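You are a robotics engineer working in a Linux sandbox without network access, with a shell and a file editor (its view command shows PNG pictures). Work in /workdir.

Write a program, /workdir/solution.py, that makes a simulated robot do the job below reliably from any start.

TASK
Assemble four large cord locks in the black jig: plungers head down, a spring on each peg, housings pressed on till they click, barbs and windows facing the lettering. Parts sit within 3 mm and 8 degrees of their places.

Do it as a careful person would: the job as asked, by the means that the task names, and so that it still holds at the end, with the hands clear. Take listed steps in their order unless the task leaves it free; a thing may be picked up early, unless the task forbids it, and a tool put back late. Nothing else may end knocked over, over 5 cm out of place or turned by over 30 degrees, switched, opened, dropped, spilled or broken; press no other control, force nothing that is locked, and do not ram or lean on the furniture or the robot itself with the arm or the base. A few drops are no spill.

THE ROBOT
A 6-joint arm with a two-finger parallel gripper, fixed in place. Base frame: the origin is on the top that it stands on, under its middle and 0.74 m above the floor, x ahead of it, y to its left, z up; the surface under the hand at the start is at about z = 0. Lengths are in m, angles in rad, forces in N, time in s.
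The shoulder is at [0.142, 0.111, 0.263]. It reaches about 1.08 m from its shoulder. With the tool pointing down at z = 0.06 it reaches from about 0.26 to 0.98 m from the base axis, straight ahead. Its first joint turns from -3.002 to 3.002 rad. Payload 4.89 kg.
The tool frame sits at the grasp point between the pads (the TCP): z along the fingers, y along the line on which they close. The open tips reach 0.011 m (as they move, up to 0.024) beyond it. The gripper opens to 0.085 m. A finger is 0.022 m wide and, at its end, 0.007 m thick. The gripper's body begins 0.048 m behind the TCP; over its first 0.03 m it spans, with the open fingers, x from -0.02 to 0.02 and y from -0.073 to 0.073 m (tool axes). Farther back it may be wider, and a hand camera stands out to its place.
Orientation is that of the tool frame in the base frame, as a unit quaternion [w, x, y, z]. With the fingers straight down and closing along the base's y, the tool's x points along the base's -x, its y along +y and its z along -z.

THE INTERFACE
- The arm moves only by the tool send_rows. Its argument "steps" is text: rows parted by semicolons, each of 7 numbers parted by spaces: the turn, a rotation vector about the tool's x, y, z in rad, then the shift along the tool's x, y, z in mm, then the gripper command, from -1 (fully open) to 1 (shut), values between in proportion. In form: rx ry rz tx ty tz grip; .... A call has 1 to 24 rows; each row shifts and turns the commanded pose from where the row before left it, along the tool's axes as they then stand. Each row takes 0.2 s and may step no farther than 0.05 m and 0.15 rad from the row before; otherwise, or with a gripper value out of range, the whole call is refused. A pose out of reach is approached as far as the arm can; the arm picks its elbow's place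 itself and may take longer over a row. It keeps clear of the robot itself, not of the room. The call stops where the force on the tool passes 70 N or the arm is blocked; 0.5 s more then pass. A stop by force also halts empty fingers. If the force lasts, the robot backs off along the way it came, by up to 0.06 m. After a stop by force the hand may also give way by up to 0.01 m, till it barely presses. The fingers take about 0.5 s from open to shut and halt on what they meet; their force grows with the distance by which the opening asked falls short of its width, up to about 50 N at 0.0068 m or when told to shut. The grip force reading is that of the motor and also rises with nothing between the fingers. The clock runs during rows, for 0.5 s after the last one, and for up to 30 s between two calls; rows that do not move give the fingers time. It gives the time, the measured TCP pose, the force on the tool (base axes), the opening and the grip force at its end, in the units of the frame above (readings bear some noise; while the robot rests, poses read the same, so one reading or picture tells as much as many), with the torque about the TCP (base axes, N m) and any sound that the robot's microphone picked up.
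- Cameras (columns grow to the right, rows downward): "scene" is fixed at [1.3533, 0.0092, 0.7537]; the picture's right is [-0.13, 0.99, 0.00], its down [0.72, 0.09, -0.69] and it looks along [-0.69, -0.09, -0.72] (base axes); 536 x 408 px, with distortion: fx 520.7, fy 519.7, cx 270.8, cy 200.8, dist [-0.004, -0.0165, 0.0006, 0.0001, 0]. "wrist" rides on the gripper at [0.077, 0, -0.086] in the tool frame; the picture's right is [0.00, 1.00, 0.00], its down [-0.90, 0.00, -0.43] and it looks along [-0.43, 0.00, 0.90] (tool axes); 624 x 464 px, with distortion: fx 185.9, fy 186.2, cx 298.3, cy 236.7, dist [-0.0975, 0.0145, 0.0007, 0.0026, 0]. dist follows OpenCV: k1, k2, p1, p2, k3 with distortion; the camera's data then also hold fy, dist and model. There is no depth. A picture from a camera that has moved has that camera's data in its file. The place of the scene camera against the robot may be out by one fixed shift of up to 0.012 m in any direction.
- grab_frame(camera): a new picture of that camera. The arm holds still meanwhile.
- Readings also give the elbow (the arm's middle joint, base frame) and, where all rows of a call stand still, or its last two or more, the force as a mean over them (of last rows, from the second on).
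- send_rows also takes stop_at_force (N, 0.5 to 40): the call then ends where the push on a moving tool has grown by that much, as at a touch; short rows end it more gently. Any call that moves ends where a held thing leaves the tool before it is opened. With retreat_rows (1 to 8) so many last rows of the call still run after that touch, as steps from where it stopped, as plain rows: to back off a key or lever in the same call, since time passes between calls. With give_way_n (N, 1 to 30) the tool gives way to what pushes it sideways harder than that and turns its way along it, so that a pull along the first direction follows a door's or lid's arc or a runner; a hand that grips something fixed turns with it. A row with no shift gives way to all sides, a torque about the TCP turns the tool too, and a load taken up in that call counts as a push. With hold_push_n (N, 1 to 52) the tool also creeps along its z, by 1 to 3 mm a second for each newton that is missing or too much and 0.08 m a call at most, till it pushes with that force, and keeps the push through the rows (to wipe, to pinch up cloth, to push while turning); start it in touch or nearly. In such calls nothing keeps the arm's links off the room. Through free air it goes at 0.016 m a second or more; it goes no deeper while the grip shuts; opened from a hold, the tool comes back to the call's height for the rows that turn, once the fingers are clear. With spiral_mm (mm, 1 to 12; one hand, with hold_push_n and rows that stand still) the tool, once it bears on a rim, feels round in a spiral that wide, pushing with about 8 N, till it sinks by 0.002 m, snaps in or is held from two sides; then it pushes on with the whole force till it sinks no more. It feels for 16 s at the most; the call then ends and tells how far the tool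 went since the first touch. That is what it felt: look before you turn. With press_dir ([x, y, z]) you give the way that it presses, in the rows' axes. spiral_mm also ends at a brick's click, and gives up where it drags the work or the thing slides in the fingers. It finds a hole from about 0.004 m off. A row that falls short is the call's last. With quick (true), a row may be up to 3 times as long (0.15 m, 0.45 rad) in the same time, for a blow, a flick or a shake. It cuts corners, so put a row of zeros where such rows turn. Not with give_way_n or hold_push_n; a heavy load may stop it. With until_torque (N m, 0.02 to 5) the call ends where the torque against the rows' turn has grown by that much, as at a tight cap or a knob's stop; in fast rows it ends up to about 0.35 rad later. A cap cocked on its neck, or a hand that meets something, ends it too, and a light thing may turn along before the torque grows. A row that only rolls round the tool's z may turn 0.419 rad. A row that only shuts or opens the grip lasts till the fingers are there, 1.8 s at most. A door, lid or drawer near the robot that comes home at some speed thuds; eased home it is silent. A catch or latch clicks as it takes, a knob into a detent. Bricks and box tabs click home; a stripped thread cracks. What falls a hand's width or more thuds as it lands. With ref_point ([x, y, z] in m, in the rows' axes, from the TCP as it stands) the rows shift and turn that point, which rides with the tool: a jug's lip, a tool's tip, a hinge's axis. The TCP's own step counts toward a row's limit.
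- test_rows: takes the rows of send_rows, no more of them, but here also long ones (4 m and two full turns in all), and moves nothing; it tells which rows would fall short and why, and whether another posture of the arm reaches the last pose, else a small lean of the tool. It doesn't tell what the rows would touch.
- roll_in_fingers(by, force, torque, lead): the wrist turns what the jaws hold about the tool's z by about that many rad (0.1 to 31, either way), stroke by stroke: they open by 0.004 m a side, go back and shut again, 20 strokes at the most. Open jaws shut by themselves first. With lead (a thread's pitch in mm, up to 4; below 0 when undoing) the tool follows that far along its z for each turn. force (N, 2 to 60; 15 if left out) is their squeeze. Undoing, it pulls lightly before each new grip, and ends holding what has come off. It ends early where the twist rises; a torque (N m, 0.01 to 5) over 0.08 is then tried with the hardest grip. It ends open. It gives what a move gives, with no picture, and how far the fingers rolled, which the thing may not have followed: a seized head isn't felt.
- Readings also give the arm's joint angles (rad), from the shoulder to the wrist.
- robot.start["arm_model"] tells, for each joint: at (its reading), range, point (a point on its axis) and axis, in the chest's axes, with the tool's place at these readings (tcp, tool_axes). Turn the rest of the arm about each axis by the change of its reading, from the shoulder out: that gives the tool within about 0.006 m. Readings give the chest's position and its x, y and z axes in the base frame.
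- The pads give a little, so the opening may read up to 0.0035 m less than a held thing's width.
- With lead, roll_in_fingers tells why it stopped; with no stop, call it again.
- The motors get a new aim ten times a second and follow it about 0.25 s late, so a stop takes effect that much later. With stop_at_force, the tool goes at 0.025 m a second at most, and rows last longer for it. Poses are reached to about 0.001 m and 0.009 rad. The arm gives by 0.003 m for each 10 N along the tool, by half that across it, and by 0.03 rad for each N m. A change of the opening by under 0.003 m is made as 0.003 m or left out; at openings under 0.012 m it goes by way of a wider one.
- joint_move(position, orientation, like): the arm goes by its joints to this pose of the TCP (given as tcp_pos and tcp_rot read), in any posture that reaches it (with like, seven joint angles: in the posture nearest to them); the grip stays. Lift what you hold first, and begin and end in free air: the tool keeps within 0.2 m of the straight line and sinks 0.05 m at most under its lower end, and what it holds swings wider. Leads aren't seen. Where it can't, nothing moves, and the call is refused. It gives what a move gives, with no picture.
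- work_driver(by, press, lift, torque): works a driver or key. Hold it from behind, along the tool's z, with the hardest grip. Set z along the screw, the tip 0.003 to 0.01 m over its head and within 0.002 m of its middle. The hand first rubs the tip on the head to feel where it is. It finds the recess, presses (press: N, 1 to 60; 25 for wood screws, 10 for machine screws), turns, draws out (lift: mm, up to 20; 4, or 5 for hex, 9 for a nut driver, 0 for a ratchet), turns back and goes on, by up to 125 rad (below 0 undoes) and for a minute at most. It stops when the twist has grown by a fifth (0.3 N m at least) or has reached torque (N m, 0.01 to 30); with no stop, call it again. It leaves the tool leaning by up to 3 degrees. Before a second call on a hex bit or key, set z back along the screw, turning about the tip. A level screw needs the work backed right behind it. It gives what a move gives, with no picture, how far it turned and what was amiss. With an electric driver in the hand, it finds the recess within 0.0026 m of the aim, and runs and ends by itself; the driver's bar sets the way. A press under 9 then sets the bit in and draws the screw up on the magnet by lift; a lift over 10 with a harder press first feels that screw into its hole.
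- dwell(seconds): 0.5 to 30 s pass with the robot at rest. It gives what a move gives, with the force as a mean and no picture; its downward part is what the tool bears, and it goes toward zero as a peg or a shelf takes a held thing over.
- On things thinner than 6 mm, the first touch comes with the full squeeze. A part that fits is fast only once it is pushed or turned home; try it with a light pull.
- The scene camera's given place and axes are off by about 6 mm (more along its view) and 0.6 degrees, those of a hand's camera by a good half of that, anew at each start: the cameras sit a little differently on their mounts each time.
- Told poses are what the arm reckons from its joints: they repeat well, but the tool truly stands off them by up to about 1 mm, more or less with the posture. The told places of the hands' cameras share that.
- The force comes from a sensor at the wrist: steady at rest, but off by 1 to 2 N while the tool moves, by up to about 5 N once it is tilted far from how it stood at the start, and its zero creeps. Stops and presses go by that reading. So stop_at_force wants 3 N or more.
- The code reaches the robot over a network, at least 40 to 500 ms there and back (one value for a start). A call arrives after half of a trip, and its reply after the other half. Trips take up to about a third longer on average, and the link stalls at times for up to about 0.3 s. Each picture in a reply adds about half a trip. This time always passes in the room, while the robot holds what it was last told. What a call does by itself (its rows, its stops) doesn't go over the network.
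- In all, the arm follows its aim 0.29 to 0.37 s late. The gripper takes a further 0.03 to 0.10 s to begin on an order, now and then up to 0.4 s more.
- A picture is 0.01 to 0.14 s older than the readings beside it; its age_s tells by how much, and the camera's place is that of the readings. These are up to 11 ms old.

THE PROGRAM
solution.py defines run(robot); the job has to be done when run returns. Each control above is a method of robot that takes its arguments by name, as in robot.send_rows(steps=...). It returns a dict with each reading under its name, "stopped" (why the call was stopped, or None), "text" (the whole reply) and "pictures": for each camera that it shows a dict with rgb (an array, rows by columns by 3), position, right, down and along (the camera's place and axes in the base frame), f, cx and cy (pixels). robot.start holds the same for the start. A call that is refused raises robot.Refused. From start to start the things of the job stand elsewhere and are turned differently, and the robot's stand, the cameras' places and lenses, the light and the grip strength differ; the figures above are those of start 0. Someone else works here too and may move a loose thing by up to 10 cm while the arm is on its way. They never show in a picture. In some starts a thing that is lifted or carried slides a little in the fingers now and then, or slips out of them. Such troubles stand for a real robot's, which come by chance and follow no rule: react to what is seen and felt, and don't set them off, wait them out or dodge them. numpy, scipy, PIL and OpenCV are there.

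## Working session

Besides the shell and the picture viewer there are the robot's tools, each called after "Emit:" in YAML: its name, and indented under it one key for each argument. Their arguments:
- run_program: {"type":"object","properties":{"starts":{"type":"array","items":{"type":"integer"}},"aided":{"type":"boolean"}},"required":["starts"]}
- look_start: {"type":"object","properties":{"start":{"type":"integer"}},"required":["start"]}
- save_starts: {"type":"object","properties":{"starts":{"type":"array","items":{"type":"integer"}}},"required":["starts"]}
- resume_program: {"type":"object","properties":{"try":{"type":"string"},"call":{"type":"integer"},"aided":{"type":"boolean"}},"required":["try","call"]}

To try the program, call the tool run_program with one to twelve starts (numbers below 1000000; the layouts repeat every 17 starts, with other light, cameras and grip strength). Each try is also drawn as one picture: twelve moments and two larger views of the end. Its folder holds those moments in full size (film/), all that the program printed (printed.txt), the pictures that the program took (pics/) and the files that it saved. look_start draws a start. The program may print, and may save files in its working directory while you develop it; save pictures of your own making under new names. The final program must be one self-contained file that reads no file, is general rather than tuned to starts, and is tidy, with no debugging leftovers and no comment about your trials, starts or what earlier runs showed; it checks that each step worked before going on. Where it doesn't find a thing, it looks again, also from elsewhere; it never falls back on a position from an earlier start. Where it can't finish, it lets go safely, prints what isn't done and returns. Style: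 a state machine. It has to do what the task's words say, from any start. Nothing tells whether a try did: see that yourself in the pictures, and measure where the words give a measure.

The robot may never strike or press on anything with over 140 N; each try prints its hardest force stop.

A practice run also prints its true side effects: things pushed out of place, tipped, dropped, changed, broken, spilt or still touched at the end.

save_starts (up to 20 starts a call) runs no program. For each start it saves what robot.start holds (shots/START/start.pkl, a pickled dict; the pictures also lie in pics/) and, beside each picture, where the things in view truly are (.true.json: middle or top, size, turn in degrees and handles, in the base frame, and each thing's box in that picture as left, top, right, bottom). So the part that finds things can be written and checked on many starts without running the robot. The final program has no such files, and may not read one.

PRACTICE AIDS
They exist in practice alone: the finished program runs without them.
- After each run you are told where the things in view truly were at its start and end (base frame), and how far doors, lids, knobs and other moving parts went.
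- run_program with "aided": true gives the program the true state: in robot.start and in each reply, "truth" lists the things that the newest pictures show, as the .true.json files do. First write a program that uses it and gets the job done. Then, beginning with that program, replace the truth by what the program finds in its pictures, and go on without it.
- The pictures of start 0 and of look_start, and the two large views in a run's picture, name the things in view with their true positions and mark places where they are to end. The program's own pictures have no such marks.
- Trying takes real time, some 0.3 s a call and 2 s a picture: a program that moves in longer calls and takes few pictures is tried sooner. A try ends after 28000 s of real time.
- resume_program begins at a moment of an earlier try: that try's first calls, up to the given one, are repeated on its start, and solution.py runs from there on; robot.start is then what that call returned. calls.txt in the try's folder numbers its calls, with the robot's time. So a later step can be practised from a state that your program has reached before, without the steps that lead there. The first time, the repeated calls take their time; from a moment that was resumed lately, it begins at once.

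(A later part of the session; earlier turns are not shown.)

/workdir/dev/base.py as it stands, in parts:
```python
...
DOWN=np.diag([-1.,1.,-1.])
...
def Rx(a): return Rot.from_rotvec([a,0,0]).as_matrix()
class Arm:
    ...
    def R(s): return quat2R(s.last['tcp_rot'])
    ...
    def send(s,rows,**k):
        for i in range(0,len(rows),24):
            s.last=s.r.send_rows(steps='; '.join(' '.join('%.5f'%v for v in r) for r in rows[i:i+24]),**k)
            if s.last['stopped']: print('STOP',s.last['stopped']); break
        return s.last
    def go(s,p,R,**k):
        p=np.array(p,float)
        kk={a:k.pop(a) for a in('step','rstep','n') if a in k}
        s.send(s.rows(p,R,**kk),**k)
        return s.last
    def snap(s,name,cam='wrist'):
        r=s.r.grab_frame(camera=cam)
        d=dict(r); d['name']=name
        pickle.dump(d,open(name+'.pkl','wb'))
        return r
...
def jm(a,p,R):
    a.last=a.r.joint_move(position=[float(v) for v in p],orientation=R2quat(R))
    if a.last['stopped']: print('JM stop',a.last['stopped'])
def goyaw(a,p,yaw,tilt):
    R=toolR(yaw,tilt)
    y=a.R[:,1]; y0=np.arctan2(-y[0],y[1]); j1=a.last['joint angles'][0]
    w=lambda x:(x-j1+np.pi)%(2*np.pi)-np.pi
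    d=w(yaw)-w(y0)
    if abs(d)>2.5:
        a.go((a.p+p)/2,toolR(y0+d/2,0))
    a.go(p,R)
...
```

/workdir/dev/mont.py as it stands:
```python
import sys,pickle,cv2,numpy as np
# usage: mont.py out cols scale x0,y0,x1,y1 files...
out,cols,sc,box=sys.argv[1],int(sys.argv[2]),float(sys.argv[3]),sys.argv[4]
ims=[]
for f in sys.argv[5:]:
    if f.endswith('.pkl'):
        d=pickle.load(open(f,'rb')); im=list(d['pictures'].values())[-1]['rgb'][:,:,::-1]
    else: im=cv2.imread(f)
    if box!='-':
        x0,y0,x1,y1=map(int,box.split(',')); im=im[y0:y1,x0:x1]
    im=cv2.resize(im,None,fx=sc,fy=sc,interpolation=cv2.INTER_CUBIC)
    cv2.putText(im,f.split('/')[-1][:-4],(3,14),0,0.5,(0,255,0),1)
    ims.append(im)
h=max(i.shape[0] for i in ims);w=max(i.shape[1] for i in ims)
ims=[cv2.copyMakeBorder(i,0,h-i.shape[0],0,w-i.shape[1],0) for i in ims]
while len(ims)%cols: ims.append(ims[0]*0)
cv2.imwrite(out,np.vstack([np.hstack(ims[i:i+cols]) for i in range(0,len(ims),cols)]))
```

View /tmp/m.png

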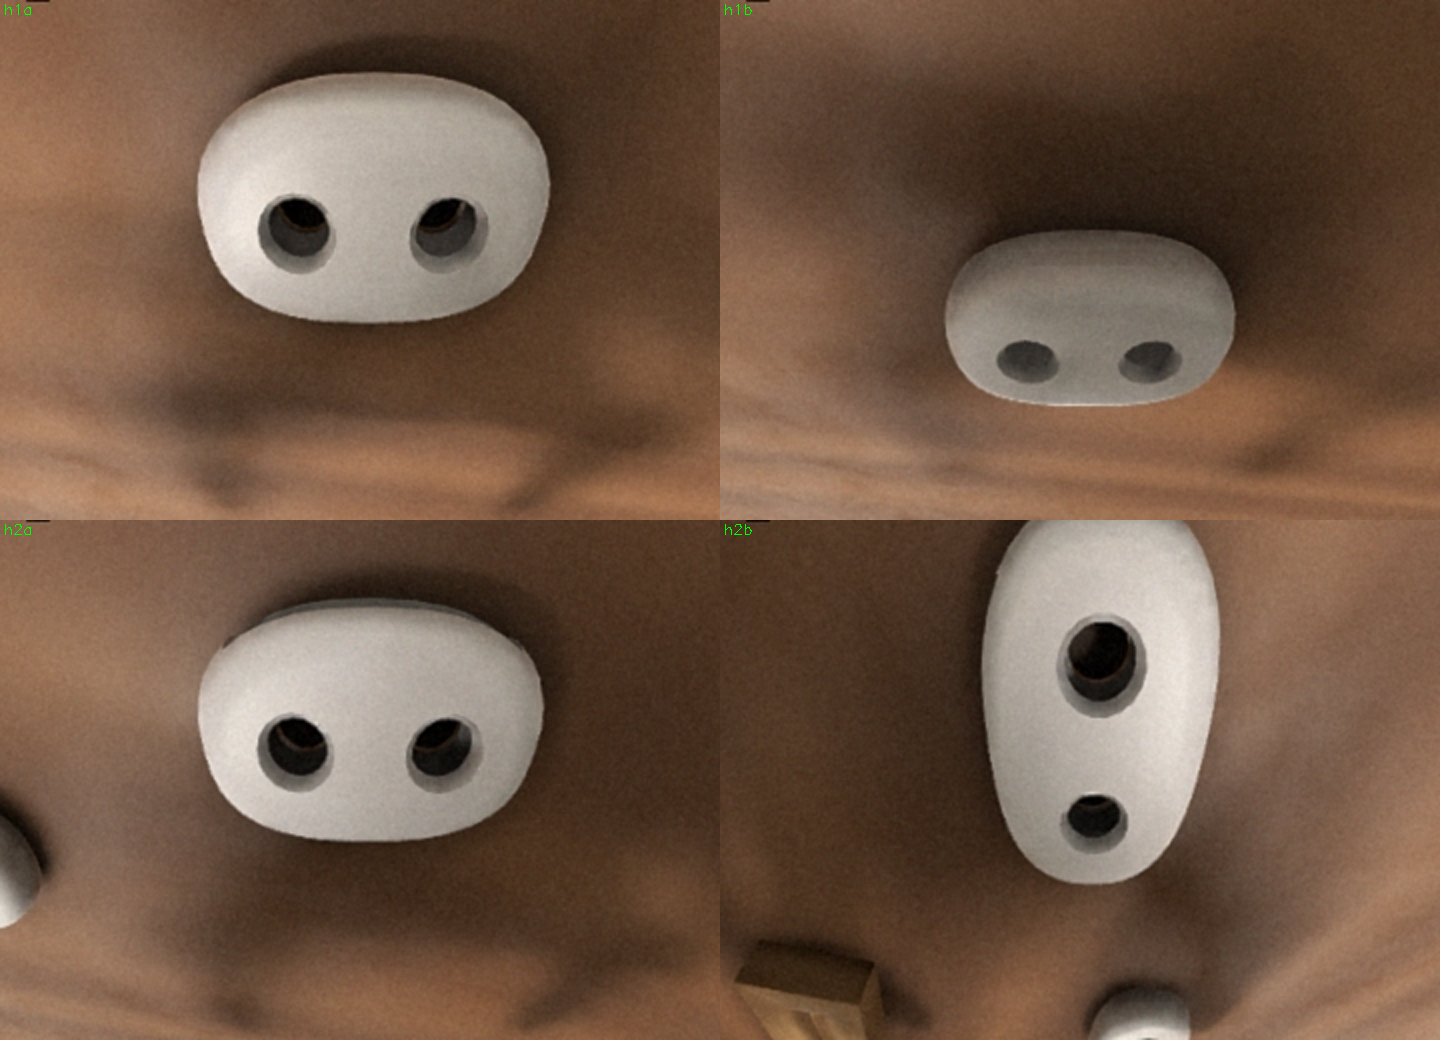

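View /tmp/n.png

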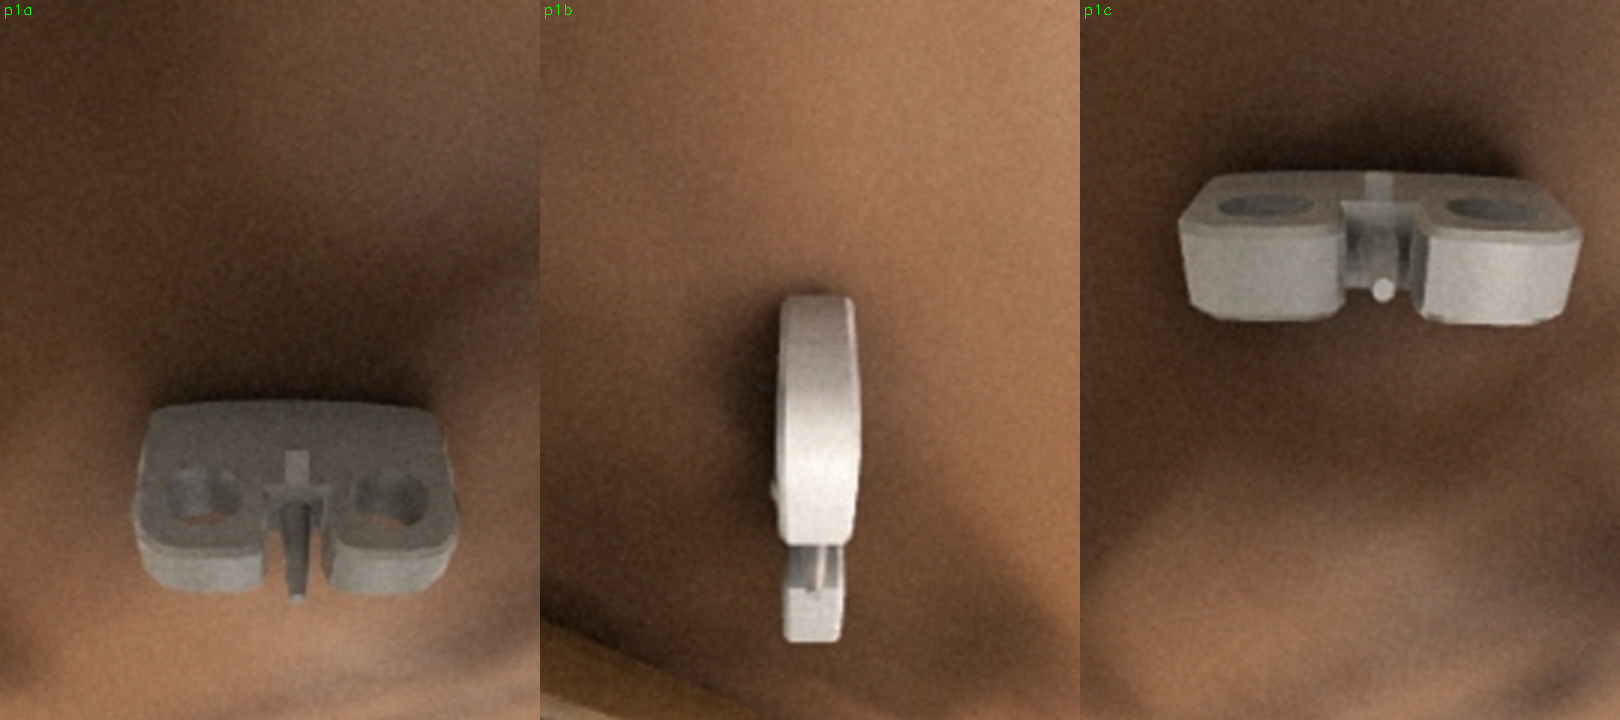

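View /tmp/o.png

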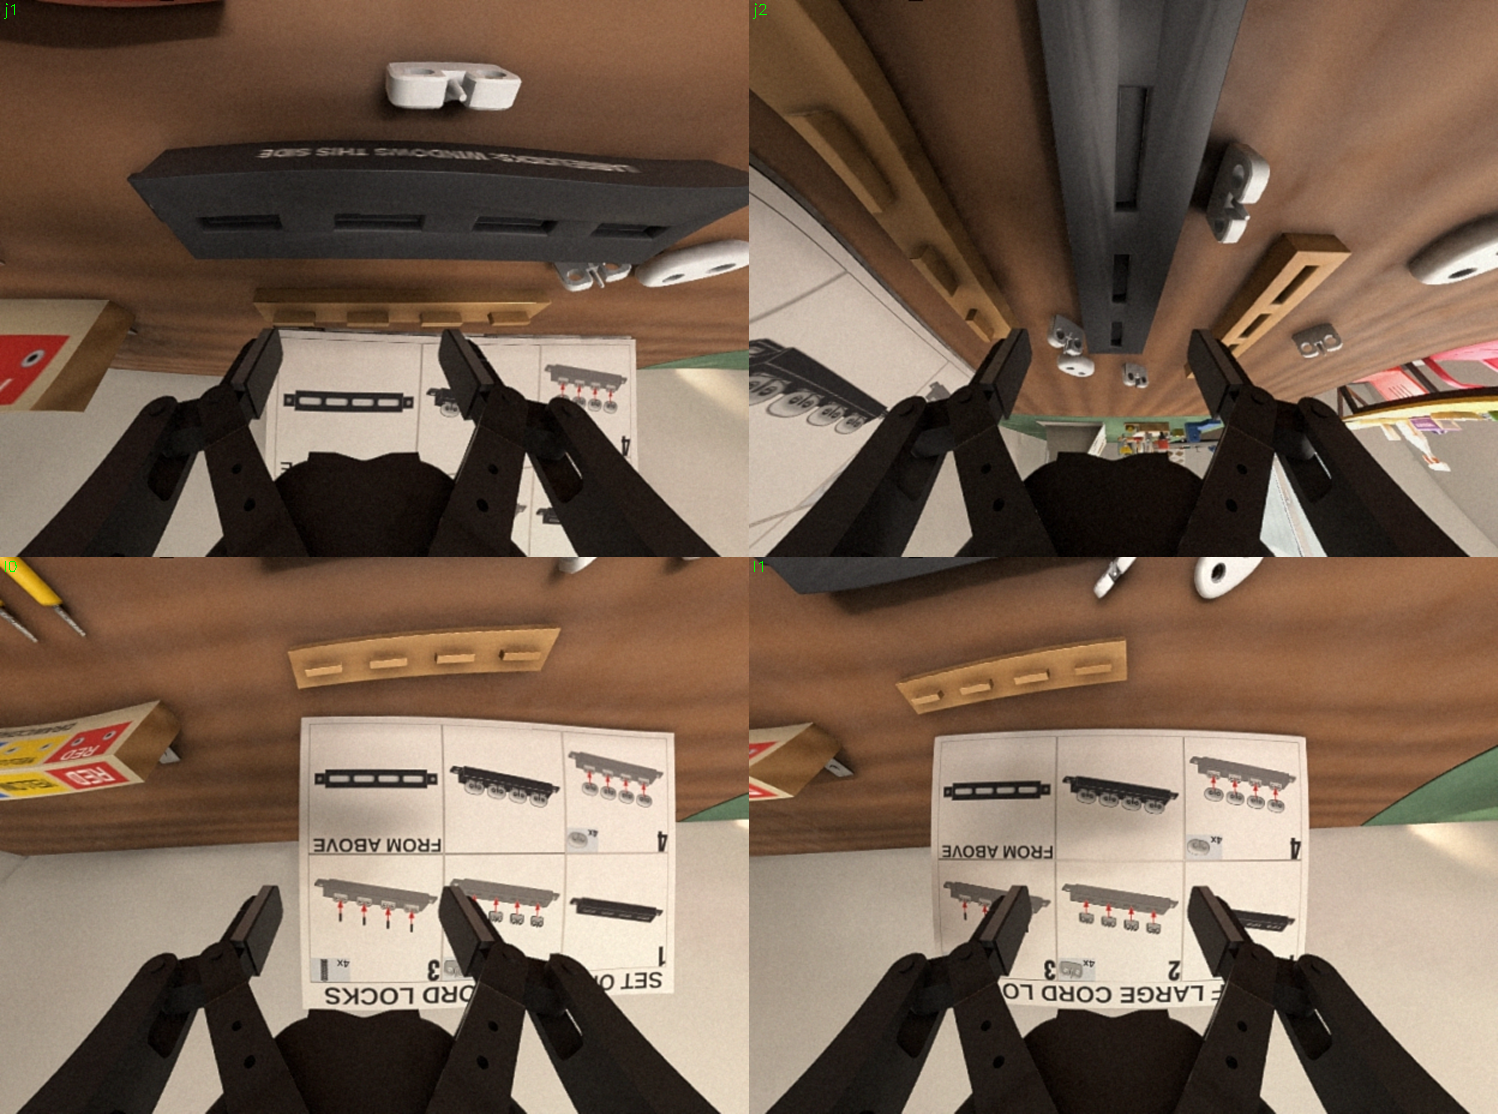

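```bash
cd /workdir
cat > dev/e3.py <<'E'
def run(robot):
    a=Arm(robot)
    a.go([0.70,-0.12,0.15],DOWN)
    k=0
    def S(p,yaw,tilt,roll=0):
        nonlocal k
        goyaw(a,np.array(p),np.radians(yaw),np.radians(tilt))
        if roll: a.go(p,a.R@Rx(np.radians(roll)))
        r=a.r.grab_frame(camera='wrist'); d=dict(r); d['read']={x:a.last[x] for x in a.last if x not in('truth','pictures','text')}
        pickle.dump(d,open('k%02d.pkl'%k,'wb')); k+=1
    for yaw in (0,-45,-90,-135,-180,-90,0,45,90,130): S([0.72,-0.15,0.12],yaw,0)
    for p in ([0.6,-0.15,0.12],[0.85,-0.15,0.12],[0.72,-0.05,0.12],[0.72,-0.15,0.22],[0.72,-0.15,0.06]): S(p,0,0)
    for p in ([0.6,-0.18,0.12],[0.85,-0.18,0.12],[0.72,-0.05,0.12],[0.72,-0.2,0.22],[0.72,-0.15,0.06]): S(p,-90,0)
    for p,y,t,r in (([0.72,-0.2,0.12],-90,30,0),([0.65,-0.2,0.15],-60,30,0),([0.8,-0.2,0.15],-120,30,0),([0.72,-0.15,0.12],-90,-20,0),([0.72,-0.15,0.12],-90,0,25),([0.72,-0.15,0.12],-90,0,-25),([0.75,-0.15,0.10],0,30,0),([0.65,-0.15,0.10],0,-20,0)): S(p,y,t,r)
    # jig close
    for x in (0.66,0.72,0.78,0.84): S([x,-0.15,0.05],0,0)
    for x in (0.67,0.78): S([x,-0.19,0.05],-90,20); S([x,-0.23,0.05],-90,20)
    S([0.72,-0.1,0.12],0,0)
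    for x in (0.67,0.78): S([x,-0.07,0.05],90,15)
    # small-step precision
    a.go([0.72,-0.05,0.1],DOWN)
    for i in range(5):
        print(np.round((a.p-[0.72,-0.05,0.1])*1000,2),a.last['tcp_rot']); a.go([0.72,-0.05,0.1],DOWN)
    for d in ([0,0,0],[0,0,0],[.3,0,0],[.3,0,0],[.3,0,0],[0,.3,0],[0,.3,0],[0,.3,0],[0,-.3,0],[0,-.3,0],[0,0,.3],[0,0,.3],[-1,0,0]):
        a.send([[0,0,0,*d,-1]]); print(d,np.round((a.p-[0.72,-0.05,0.1])*1000,2))
    for g in (-0.5,0,0.5,0.75,0.85,0.9,1,-1):
        a.grip=g;a.send([[0,0,0,0,0,0,g]]); print(g,a.last['gripper_width'],a.last['grasp_force'],a.last['t']); a.snap('g%.2f'%g)
E
cat dev/base.py dev/e3.py > solution.py
```

```text
(no output)
```

Emit:
run_program:
  starts: [0]

```text
start 0: the program ran to its end; ended at 121 s after 116 calls; force stops 0; side effects: none; picture: runs/005_start0/film.png
truly, at the start (base frame, m): large lock plunger middle [0.851, -0.18, 0.012], turned -144.0 degrees; large lock plunger middle [0.866, 0.027, 0.012], turned -42.0 degrees; large lock plunger middle [0.741, -0.105, 0.012], turned 2.0 degrees; large lock plunger middle [0.943, -0.121, 0.012], turned -125.0 degrees; large lock housing middle [0.769, 0.043, 0.007], turned 9.0 degrees; large lock housing middle [0.694, 0.0, 0.007], turned -161.0 degrees; large lock housing middle [0.924, -0.182, 0.007], turned -148.0 degrees; large lock housing middle [0.51, -0.013, 0.007], turned 140.0 degrees; yellow cord tip middle [0.484, -0.164, 0.006], turned -180.0 degrees; yellow cord tip middle [0.442, -0.164, 0.006], turned -180.0 degrees; spring rack middle [0.609, -0.077, 0.011], turned -178.0 degrees; yellow drawcord middle [0.464, -0.077, 0.003]; red cord tip middle [0.398, -0.164, 0.006], turned -180.0 degrees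; housing rack middle [0.751, -0.235, 0.011], turned -180.0 degrees; red cord tip middle [0.356, -0.164, 0.006], turned -180.0 degrees; red drawcord middle [0.377, -0.077, 0.003]
truly, at the end (base frame, m): large lock plunger middle [0.851, -0.18, 0.012], turned -144.0 degrees; large lock spring middle [0.666, -0.075, 0.023], turned -178.0 degrees; large lock plunger middle [0.866, 0.027, 0.012], turned -42.0 degrees; large lock spring middle [0.628, -0.077, 0.023], turned -178.0 degrees; large lock plunger middle [0.741, -0.105, 0.012], turned 2.0 degrees; large lock spring middle [0.59, -0.078, 0.023], turned -178.0 degrees; large lock plunger middle [0.943, -0.121, 0.012], turned -125.0 degrees; large lock spring middle [0.552, -0.08, 0.023], turned -178.0 degrees; large lock housing middle [0.769, 0.043, 0.007], turned 9.0 degrees; large lock housing middle [0.694, 0.0, 0.007], turned -161.0 degrees; large lock housing middle [0.924, -0.182, 0.007], turned -148.0 degrees; large lock housing middle [0.51, -0.013, 0.007], turned 140.0 degrees; spring rack middle [0.609, -0.077, 0.011], turned -178.0 degrees; plunger rack middle [0.856, -0.05, 0.007], turned -180.0 degrees; housing rack middle [0.751, -0.235, 0.011], turned -180.0 degrees; yellow drawcord middle [0.464, -0.077, 0.003]
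[0.3 0.4 0.4] [-0.001, -0.001, 1.0, -0.001]
[-0.4 -0.4 -0.7] [-0.002, -0.002, 1.0, -0.001]
[-0.3 -0.3  0.6] [0.003, 0.003, 1.0, 0.0]
[ 0.4  0.8 -0.5] [-0.002, -0.002, 1.0, -0.001]
[-0.3 -0.1  0.5] [0.004, 0.003, 1.0, 0.0]
[0, 0, 0] [ 0.2 -0.2 -0.3]
[0, 0, 0] [ 0.2 -0.3 -0.3]
[0.3, 0, 0] [ 0.2 -0.3 -0.3]
[0.3, 0, 0] [ 0.2 -0.2 -0.3]
[0.3, 0, 0] [-0.8 -0.3 -0.2]
[0, 0.3, 0] [-0.8 -0.3 -0.2]
[0, 0.3, 0] [-0.8 -0.3 -0.2]
[0, 0.3, 0] [-1.   0.9 -0.4]
[0, -0.3, 0] [-1.   0.9 -0.4]
[0, -0.3, 0] [-0.8 -0.4 -0.3]
[0, 0, 0.3] [-0.8 -0.3 -0.3]
[0, 0, 0.3] [-0.8 -0.3 -0.3]
[-1, 0, 0] [ 0.1  0.  -0.3]
-0.5 0.0641 0.1 110.6
0 0.0421 0.1 111.9
0.5 0.0212 0.0 113.1
0.75 0.0101 0.0 114.4
0.85 0.0061 0.0 115.7
0.9 0.004 0.0 117.5
1 0.0 40.1 118.8
-1 0.0853 0.1 120.4
```

```bash
cd /workdir && cat > dev/e4.py <<'E'
def run(robot):
    a=Arm(robot)
    T=np.array([0.72,-0.05,0.1])
    jm(a,T,DOWN)
    e=lambda:np.round((a.p-T)*1000,1).tolist()
    print('jm',e(),a.last['tcp_rot'])
    for ax in (0,1,2):
        o=[]
        for s in [1]*14+[-1]*14:
            d=[0,0,0];d[ax]=0.2*s
            a.send([[0,0,0,*d,-1]]); o.append(e())
        print(ax,' '.join('%.1f,%.1f,%.1f'%tuple(v) for v in o))
    for D in (2,5,20):
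        o=[]
        for d in ([1,0,0],[-1,0,0],[0,1,0],[0,-1,0],[0,0,-1],[0,0,-1],[0,0,1]):
            d=np.array(d)*D
            a.send([[0,0,0,*d,-1],[0,0,0,0,0,0,-1],[0,0,0,*(-d),-1]]); o.append(e())
        print(D,' '.join('%.1f,%.1f,%.1f'%tuple(v) for v in o))
    o=[]
    for i in range(6):
        a.send([[0,0,0,0,0,-20,-1]]+[[0,0,0,0,0,2,-1]]*10); o.append(e())
    print('slow',' '.join('%.1f,%.1f,%.1f'%tuple(v) for v in o))
    o=[]
    for i in range(12):
        a.send([[0,0,0,0,0,2,-1]],stop_at_force=5); o.append(e())
    print('down',' '.join('%.1f,%.1f,%.1f'%tuple(v) for v in o))
    print(a.last['text'])
    a.last=robot.dwell(seconds=3); print(e())
E
cat dev/base.py dev/e4.py > solution.py
```

```text
(no output)
```

Emit:
run_program:
  starts: [0]
  aided: true

```text
start 0: the program ran to its end; ended at 145 s after 125 calls; force stops 0; side effects: none; picture: runs/006_start0/film.png
truly, at the start (base frame, m): large lock plunger middle [0.851, -0.18, 0.012], turned -144.0 degrees; large lock plunger middle [0.866, 0.027, 0.012], turned -42.0 degrees; large lock plunger middle [0.741, -0.105, 0.012], turned 2.0 degrees; large lock plunger middle [0.943, -0.121, 0.012], turned -125.0 degrees; large lock housing middle [0.769, 0.043, 0.007], turned 9.0 degrees; large lock housing middle [0.694, 0.0, 0.007], turned -161.0 degrees; large lock housing middle [0.924, -0.182, 0.007], turned -148.0 degrees; large lock housing middle [0.51, -0.013, 0.007], turned 140.0 degrees; yellow cord tip middle [0.484, -0.164, 0.006], turned -180.0 degrees; yellow cord tip middle [0.442, -0.164, 0.006], turned -180.0 degrees; spring rack middle [0.609, -0.077, 0.011], turned -178.0 degrees; yellow drawcord middle [0.464, -0.077, 0.003];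 red cord tip middle [0.398, -0.164, 0.006], turned -180.0 degrees; housing rack middle [0.751, -0.235, 0.011], turned -180.0 degrees; red cord tip middle [0.356, -0.164, 0.006], turned -180.0 degrees; red drawcord middle [0.377, -0.077, 0.003]
truly, at the end (base frame, m): large lock plunger middle [0.851, -0.18, 0.012], turned -144.0 degrees; large lock spring middle [0.666, -0.075, 0.023], turned -178.0 degrees; large lock plunger middle [0.866, 0.027, 0.012], turned -42.0 degrees; large lock spring middle [0.628, -0.077, 0.023], turned -178.0 degrees; large lock plunger middle [0.741, -0.105, 0.012], turned 2.0 degrees; large lock spring middle [0.59, -0.078, 0.023], turned -178.0 degrees; large lock plunger middle [0.943, -0.121, 0.012], turned -125.0 degrees; large lock housing middle [0.769, 0.043, 0.007], turned 9.0 degrees; large lock housing middle [0.694, 0.0, 0.007], turned -161.0 degrees; large lock housing middle [0.924, -0.182, 0.007], turned -148.0 degrees; large lock housing middle [0.51, -0.013, 0.007], turned 140.0 degrees; spring rack middle [0.609, -0.077, 0.011], turned -178.0 degrees; plunger rack middle [0.856, -0.05, 0.007], turned -180.0 degrees; housing rack middle [0.751, -0.235, 0.011], turned -180.0 degrees; yellow drawcord middle [0.464, -0.077, 0.003]; yellow cord tip middle [0.484, -0.164, 0.006], turned -180.0 degrees
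jm [-0.3, -0.7, -0.1] [0.0, 0.0, 1.0, 0.0]
0 -0.3,-0.7,-0.1 -0.3,-0.7,-0.1 -0.3,-0.7,-0.1 -0.3,-0.7,-0.1 -1.2,-0.8,0.0 -1.2,-0.8,0.0 -1.2,-0.8,0.0 -1.2,-0.8,0.0 -1.2,-0.8,0.0 -2.2,-0.9,0.0 -2.3,-0.9,0.0 -2.3,-0.9,0.0 -2.3,-0.9,0.0 -2.3,-0.9,0.0 -2.3,-0.9,0.0 -2.3,-0.9,0.0 -2.3,-0.9,0.0 -2.3,-0.9,0.0 -2.3,-0.9,0.0 -1.6,-0.6,-0.2 -1.5,-0.6,-0.1 -1.5,-0.7,-0.1 -1.5,-0.6,-0.1 -1.5,-0.6,-0.1 -0.3,-0.5,0.0 -0.2,-0.5,0.0 -0.2,-0.5,0.0 -0.2,-0.5,0.0
1 -0.2,-0.5,0.0 -0.2,-0.5,0.0 -0.2,-0.5,0.0 -0.4,0.6,-0.2 -0.5,0.6,-0.2 -0.5,0.6,-0.2 -0.5,0.6,-0.2 -0.5,0.6,-0.2 -0.4,1.4,0.8 -0.3,1.2,0.6 -0.3,1.2,0.7 0.1,2.1,0.3 0.1,1.9,0.5 0.1,1.9,0.5 0.1,1.9,0.5 0.1,1.9,0.5 0.1,1.9,0.5 0.1,1.9,0.5 0.1,1.1,0.7 0.1,1.0,0.6 0.1,1.0,0.6 0.1,1.0,0.7 0.1,1.0,0.6 0.2,0.0,0.5 0.2,0.0,0.5 0.2,0.0,0.5 0.2,0.0,0.5 0.2,0.0,0.5
2 0.2,0.0,0.5 0.2,0.0,0.5 0.4,-0.1,-0.7 0.4,-0.1,-0.7 0.4,-0.1,-0.7 0.4,-0.1,-0.7 0.4,-0.1,-0.7 0.3,0.0,-1.4 0.3,0.0,-1.5 0.3,0.0,-1.4 0.3,0.0,-1.5 0.3,0.0,-1.5 0.4,-0.6,-2.4 0.4,-0.3,-2.2 0.4,-0.4,-2.2 0.4,-0.4,-2.2 0.4,-0.4,-2.2 0.2,-0.7,-1.3 0.2,-0.7,-1.3 0.2,-0.7,-1.3 0.2,-0.7,-1.3 0.2,-0.7,-1.3 0.3,-0.4,-0.2 0.3,-0.4,-0.2 0.3,-0.4,-0.2 0.3,-0.4,-0.2 0.3,-0.4,-0.2 0.3,-0.3,0.6
2 -0.7,-0.6,0.6 0.4,-0.5,0.7 0.4,-0.5,0.7 -0.4,-0.4,0.5 -0.5,-0.3,0.4 -0.3,-0.3,0.2 -0.4,-0.2,0.5
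5 -0.1,-0.3,0.5 -0.1,0.0,0.3 -0.2,-0.1,0.4 -0.1,-0.9,0.4 -0.2,-0.8,0.9 -0.2,-0.8,0.5 -0.3,-0.7,0.5
20 -0.3,-0.4,0.5 -0.3,-0.1,0.6 0.3,-0.1,0.4 -0.1,-0.5,0.7 0.0,-0.5,0.6 0.2,-0.5,0.6 0.1,-0.7,0.1
slow -0.2,-0.7,0.4 0.0,-0.7,0.7 0.0,-0.6,0.3 0.0,-0.5,0.6 0.0,-0.4,0.5 0.0,-0.2,0.2
down -0.1,-0.1,-2.0 -0.1,-0.1,-3.6 -0.1,-0.2,-5.6 -0.2,-0.3,-8.0 0.0,0.0,-9.6 -0.2,-0.9,-11.8 -0.1,-0.7,-13.6 -0.1,-0.6,-15.4 -0.1,-0.5,-17.6 0.0,-0.6,-19.6 0.1,-0.4,-21.7 -0.1,-0.5,-24.0
t: 141.8
tcp_pos: [0.7199, -0.0505, 0.076]
tcp_rot: [0.0, 0.0, 1.0, 0.0]
contact_force: [0.4, -0.8, 0.0]
moment: [0.13, 0.05, 0.0]
gripper_width: 0.0853
grasp_force: 0.0
joint angles: [-0.279, 0.682, 0.0, 1.663, 2.346, 1.571, -0.281]
elbow: [0.3199, -0.0669, 0.593]
joints allow a turn about the tool's z of: [3.316, -2.793]
chest position: [-0.0, -0.0001, 0.2631]
chest axes: [[1.0, 0.0, 0.0], [0.0, 1.0, 0.0], [0.0, 0.0, 1.0]]
[-0.1, -0.5, -23.9]
```

```bash
cd /workdir
cat > dev/ba.py <<'E'
import pickle,glob,numpy as np,cv2,sys
from scipy.spatial.transform import Rotation as Rot
from scipy.optimize import least_squares
fs=sorted(glob.glob('runs/005_start0/k*.pkl'))
P=[pickle.load(open(f,'rb'))['pictures']['wrist'] for f in fs]
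def pose(p):
    R=np.stack([p['right'],p['down'],p['along']],1); u,_,v=np.linalg.svd(R); return u@v,np.array(p['position'])
K=lambda p:np.array([[p['f'],0,p['cx']],[0,p['fy'],p['cy']],[0,0,1]])
med=np.median([cv2.cvtColor(p['rgb'],7) for p in P],0); mx=np.percentile([cv2.cvtColor(p['rgb'],7) for p in P],85,0)
mask=cv2.erode((mx>75).astype(np.uint8),np.ones((9,9)))
cv2.imwrite('/tmp/mask.png',mask*255)
sift=cv2.SIFT_create(contrastThreshold=0.02,enable_precise_upscale=True)
F=[sift.detectAndCompute(cv2.cvtColor(p['rgb'],7),mask) for p in P]
crit=(3,50,1e-9)
def rays(p,uv):
    n=cv2.undistortPointsIter(uv[:,None].astype(float),K(p),p['dist'],None,None,crit)[:,0]
    d=np.c_[n,np.ones(len(n))]; return d/np.linalg.norm(d,axis=1)[:,None]
M=[]
bf=cv2.BFMatcher()
for i in range(len(P)):
  for j in range(i):
    m=[a for a,b in bf.knnMatch(F[i][1],F[j][1],k=2) if a.distance<0.7*b.distance and F[i][0][a.queryIdx].size<8]
    if len(m)<5: continue
    u=np.array([F[i][0][a.queryIdx].pt for a in m]);v=np.array([F[j][0][a.trainIdx].pt for a in m])
    M.append((i,j,u,v))
def res(x,M,intr=True):
    dR=Rot.from_rotvec(x[:3]).as_matrix();out=[]
    for i,j,u,v in M:
        A=[]
        for k,w in((i,u),(j,v)):
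            p=dict(P[k]); 
            if len(x)>6:
                p['f']+=x[6];p['fy']+=x[7];p['cx']+=x[8];p['cy']+=x[9];p['dist']=p['dist']+[x[10],x[11],0,0,0]
            R,c=pose(p); A.append((rays(p,w)@(R@dR).T,c+R@x[3:6]))
        (a,ca),(b,cb)=A; t=cb-ca
        n1=np.cross(t,a);n2=np.cross(t,b)
        e=(n1*b).sum(1)/np.sqrt((n1**2).sum(1)+(n2**2).sum(1)+1e-12)
        out.append(e*186)
    return np.concatenate(out)
def filt(x,th):
    o=[]
    for m in M:
        if np.linalg.norm(P[m[0]]['position']-P[m[1]]['position'])<0.02: continue
        k=np.abs(res(x,[m]))<th
        if k.sum()>3:o.append((m[0],m[1],m[2][k],m[3][k]))
    return o
x=np.zeros(6)
for th in(8,2):
    M2=filt(x,th); r=least_squares(res,x,args=(M2,),loss='cauchy',f_scale=0.4,x_scale=1e-3);x=r.x
    print(len(r.fun),np.median(abs(r.fun)),np.degrees(x[:3]),x[3:]*1000)
r=least_squares(res,np.r_[x,np.zeros(6)],args=(M2,),loss='cauchy',f_scale=0.4,x_scale='jac');y=r.x
print(np.median(abs(r.fun)),np.degrees(y[:3]),y[3:6]*1000,y[6:])
for k in (0,1):
    r=least_squares(res,x,args=(M2[k::2],),loss='cauchy',f_scale=0.4,x_scale=1e-3);print(np.degrees(r.x[:3]),r.x[3:]*1000)
np.save('dev/he0.npy',x)
for f,p in list(zip(fs,P))[:30:4]:
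    rd=pickle.load(open(f,'rb'))['read'];q=rd['tcp_rot'];Rt=Rot.from_quat([*q[1:],q[0]]).as_matrix()
    R,c=pose(p);print(np.round(Rt.T@(c-rd['tcp_pos'])*1000,2),np.round((Rt.T@R).ravel(),4))
E
time python3 dev/ba.py; python3 -c "import cv2,scipy,numpy;print(cv2.__version__,scipy.__version__,numpy.__version__)"
```

```text
10763 0.28504734324642816 [ 0.15460592  0.19307571 -0.21515055] [-1.3676759  -2.65229989  3.60016423]
8738 0.20960458831118517 [ 0.15333676  0.19645943 -0.2167491 ] [-1.37866519 -2.66704519  3.62016702]
0.198341970369468 [ 0.30780768  0.12233048 -0.19831079] [-1.84676643 -3.15825508  4.20579387] [-3.47247352e-01 -3.61860144e-01 -6.90754487e-01 -9.33426854e-01
 -8.15046222e-04  9.47533280e-05]
[ 0.17114776  0.20642462 -0.24054352] [-1.42296465 -2.53947058  3.56221492]
[ 0.1344373   0.18511434 -0.18995317] [-1.33452578 -2.77370848  3.6440529 ]
[ 77.17   0.3  -85.75] [ 1.000e-04 -9.020e-01 -4.317e-01  1.000e+00  1.000e-04  2.000e-04
 -1.000e-04 -4.317e-01  9.020e-01]
[ 76.74  -0.36 -85.79] [ 8.000e-04 -9.026e-01 -4.304e-01  1.000e+00  1.000e-03 -2.000e-04
  6.000e-04 -4.304e-01  9.026e-01]
[ 76.68   0.23 -85.81] [-2.000e-04 -9.026e-01 -4.304e-01  1.000e+00  1.000e-04 -7.000e-04
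  6.000e-04 -4.304e-01  9.026e-01]
[ 76.49   0.3  -85.66] [ 1.000e-04 -9.029e-01 -4.298e-01  1.000e+00 -2.000e-04  6.000e-04
 -6.000e-04 -4.298e-01  9.029e-01]
[ 77.06  -0.36 -85.17] [ 2.000e-04 -9.022e-01 -4.312e-01  1.000e+00 -9.000e-04  2.400e-03
 -2.500e-03 -4.312e-01  9.022e-01]
[ 7.726e+01  2.000e-02 -8.601e+01] [-1.000e-04 -9.025e-01 -4.307e-01  1.000e+00 -4.000e-04  4.000e-04
 -5.000e-04 -4.307e-01  9.025e-01]
[ 77.1    0.13 -85.9 ] [-5.000e-04 -9.030e-01 -4.297e-01  1.000e+00 -6.000e-04  0.000e+00
 -3.000e-04 -4.297e-01  9.030e-01]
[ 77.07   0.25 -85.45] [-1.000e-04 -9.020e-01 -4.317e-01  1.000e+00  1.000e-04 -5.000e-04
  5.000e-04 -4.317e-01  9.020e-01]
4.12.0 1.16.1 2.3.5
real	0m24.821s
user	0m31.173s
sys	0m0.541s
```

```bash
cd /workdir/runs/005_start0; python3 ../../dev/mont.py /tmp/m.png 2 1.3 0,200,624,464 g-1.00.pkl g0.00.pkl g0.75.pkl g1.00.pkl;  python3 ../../dev/mont.py /tmp/n.png 4 0.65 - k28.pkl k29.pkl k30.pkl k31.pkl k32.pkl k33.pkl k34.pkl k35.pkl k37.pkl k38.pkl k14.pkl k19.pkl
```

```text
(no output)
```

View /tmp/m.png

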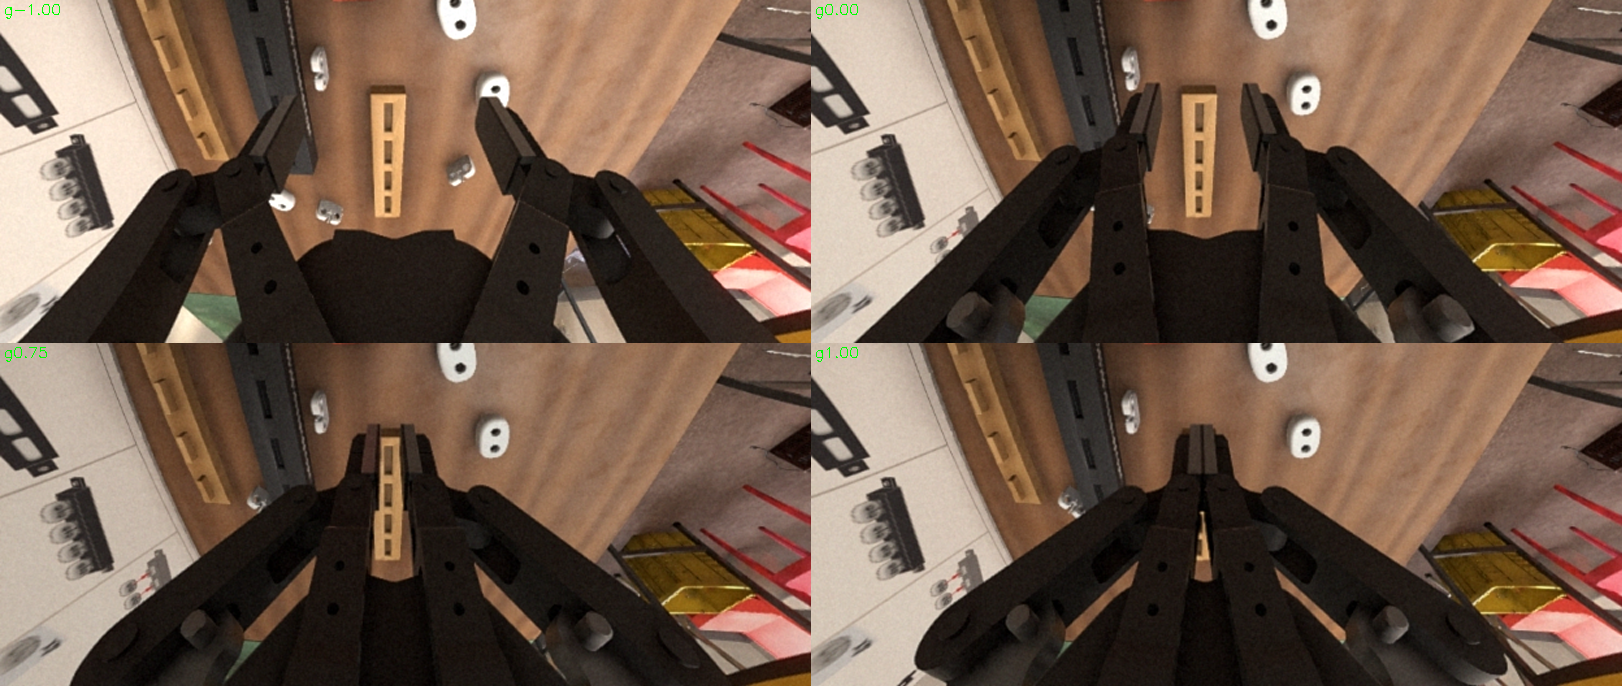

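View /tmp/n.png

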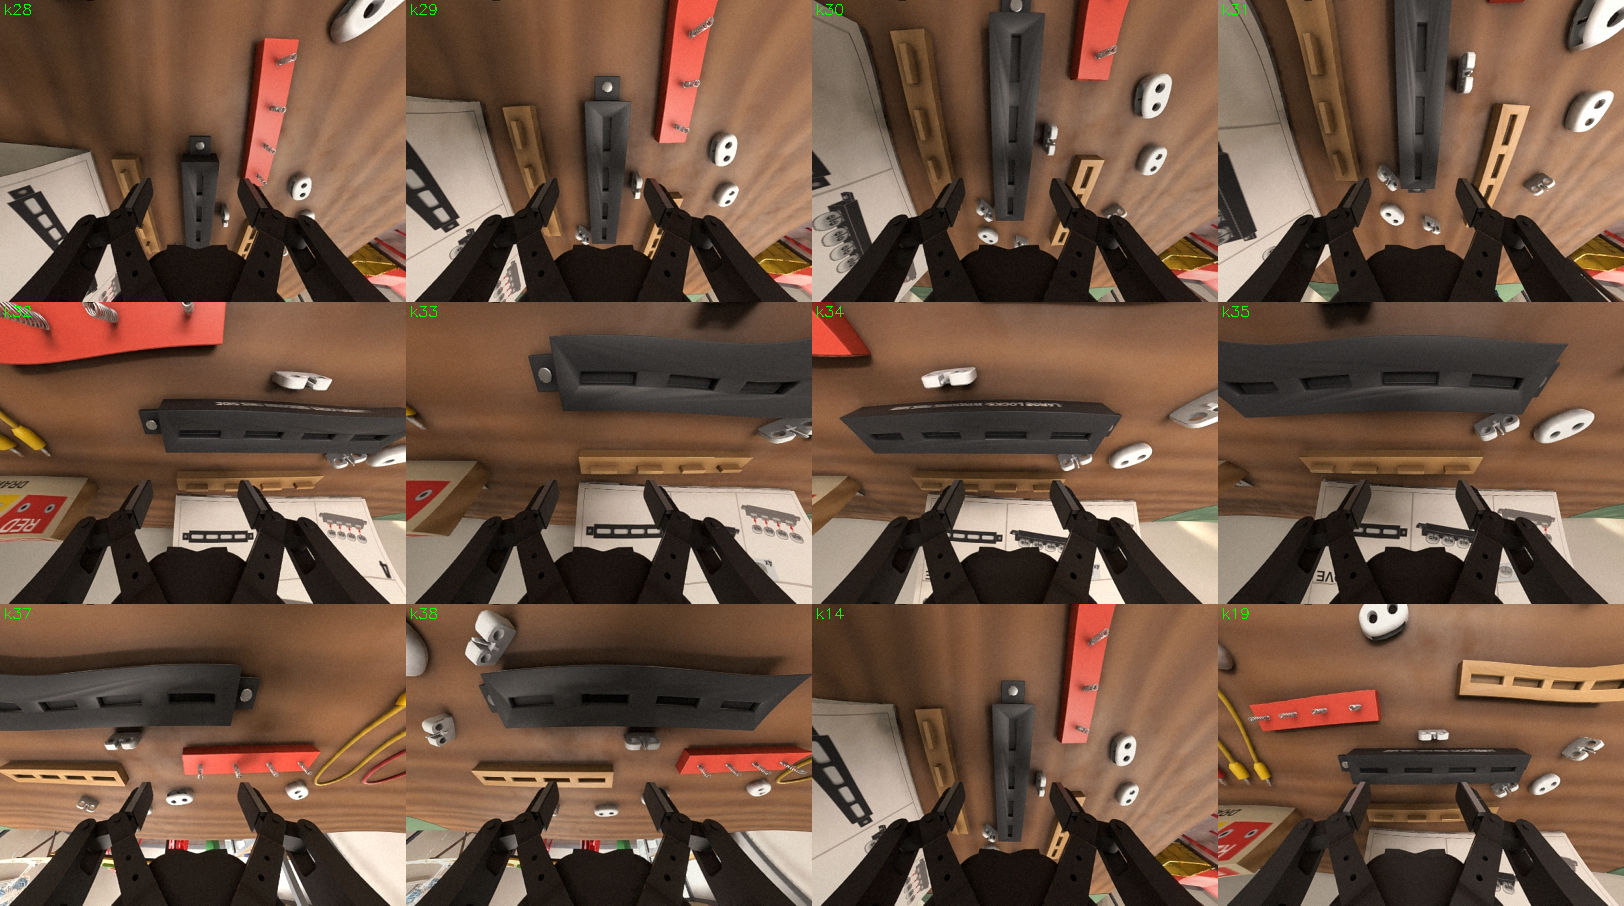

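```bash
cd /workdir && cat > dev/vz.py <<'E'
import pickle,numpy as np,cv2
from scipy.spatial.transform import Rotation as Rot
class View:
    def __init__(s,p,he=np.zeros(6)):
        if isinstance(p,str): p=pickle.load(open(p,'rb'))['pictures']['wrist']
        R=np.stack([p['right'],p['down'],p['along']],1); u,_,v=np.linalg.svd(R); R=u@v
        s.c=np.array(p['position'])+R@he[3:6]; s.R=R@Rot.from_rotvec(he[:3]).as_matrix()
        s.f=np.array([p['f'],p['fy']]); s.pp=np.array([p['cx'],p['cy']]); s.d=p['dist']; s.rgb=p['rgb']
    def proj(s,X):
        q=(X-s.c)@s.R; z=np.maximum(q[...,2],1e-4); x=q[...,0]/z;y=q[...,1]/z;r=x*x+y*y
        k1,k2,p1,p2,k3=s.d; g=1+r*(k1+r*(k2+r*k3))
        return np.stack([x*g+2*p1*x*y+p2*(r+2*x*x),y*g+p1*(r+2*y*y)+2*p2*x*y],-1)*s.f+s.pp
    def ray(s,uv):
        K=np.array([[s.f[0],0,s.pp[0]],[0,s.f[1],s.pp[1]],[0,0,1]])
        n=cv2.undistortPointsIter(np.array(uv,float).reshape(-1,1,2),K,s.d,None,None,(3,60,1e-9))[:,0]
        d=np.c_[n,np.ones(len(n))]@s.R.T; return d/np.linalg.norm(d,axis=1)[:,None]
    def ortho(s,o,ex,ey,w,h,res):
        u=(np.arange(int(w/res))+.5)*res-w/2;v=h/2-(np.arange(int(h/res))+.5)*res
        X=np.array(o)+u[None,:,None]*np.array(ex)+v[:,None,None]*np.array(ey)
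        m=s.proj(X).astype(np.float32)
        return cv2.remap(s.rgb[:,:,::-1],m[...,0],m[...,1],cv2.INTER_CUBIC)
def grid(im,res,step=0.005):
    im=im.copy();h,w=im.shape[:2];n=step/res
    for i in range(-int(w/2/n),int(w/2/n)+1):
        for j in range(-int(h/2/n),int(h/2/n)+1):
            cv2.circle(im,(int(round(w/2+i*n-.5)),int(round(h/2+j*n-.5))),1 if (i or j) else 3,(0,255,0) if i%2==0 and j%2==0 else (255,128,0),-1)
    return im
def tri(vs,uvs):
    A=np.zeros((3,3));b=np.zeros(3)
    for v,uv in zip(vs,uvs):
        d=v.ray(uv)[0];M=np.eye(3)-np.outer(d,d);A+=M;b+=M@v.c
    return np.linalg.solve(A,b)
E
cat > /tmp/a.py <<'E'
import sys;sys.path.insert(0,'dev')
from vz import *
he=np.load('dev/he0.npy')
V=[View('runs/005_start0/k%02d.pkl'%k,he) for k in (30,31,33,35,37,38)]
best=[]
for z in np.arange(0.015,0.035,0.001):
    I=np.array([cv2.GaussianBlur(v.ortho([.735,-.15,z],[1,0,0],[0,1,0],.22,.05,.0005)[...,2].astype(float),(0,0),1) for v in V])
    I=[i-cv2.GaussianBlur(i,(0,0),4) for i in I]
    best.append((round(z,3),round(np.mean(I[2]*I[4])+np.mean(I[3]*I[5])+np.mean(I[0]*I[3]),1)))
print(best)
z=max(best,key=lambda t:t[1])[0]
g=lambda im:(255*(im/255.)**.6).astype(np.uint8)
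cv2.imwrite('/tmp/m.png',np.vstack([grid(g(v.ortho([.735,-.15,z],[1,0,0],[0,1,0],.26,.045,.00017)),.00017) for v in (V[0],V[2],V[3],V[4],V[5])]))
E
python3 /tmp/a.py
```

```text
[(np.float64(0.015), np.float64(5.9)), (np.float64(0.016), np.float64(6.3)), (np.float64(0.017), np.float64(9.1)), (np.float64(0.018), np.float64(13.0)), (np.float64(0.019), np.float64(16.4)), (np.float64(0.02), np.float64(18.6)), (np.float64(0.021), np.float64(20.2)), (np.float64(0.022), np.float64(20.4)), (np.float64(0.023), np.float64(18.7)), (np.float64(0.024), np.float64(15.8)), (np.float64(0.025), np.float64(11.4)), (np.float64(0.026), np.float64(6.9)), (np.float64(0.027), np.float64(3.6)), (np.float64(0.028), np.float64(1.9)), (np.float64(0.029), np.float64(1.0)), (np.float64(0.03), np.float64(0.5)), (np.float64(0.031), np.float64(0.0)), (np.float64(0.032), np.float64(-0.7)), (np.float64(0.033), np.float64(-1.7)), (np.float64(0.034), np.float64(-2.9)), (np.float64(0.035), np.float64(-3.6))]
```

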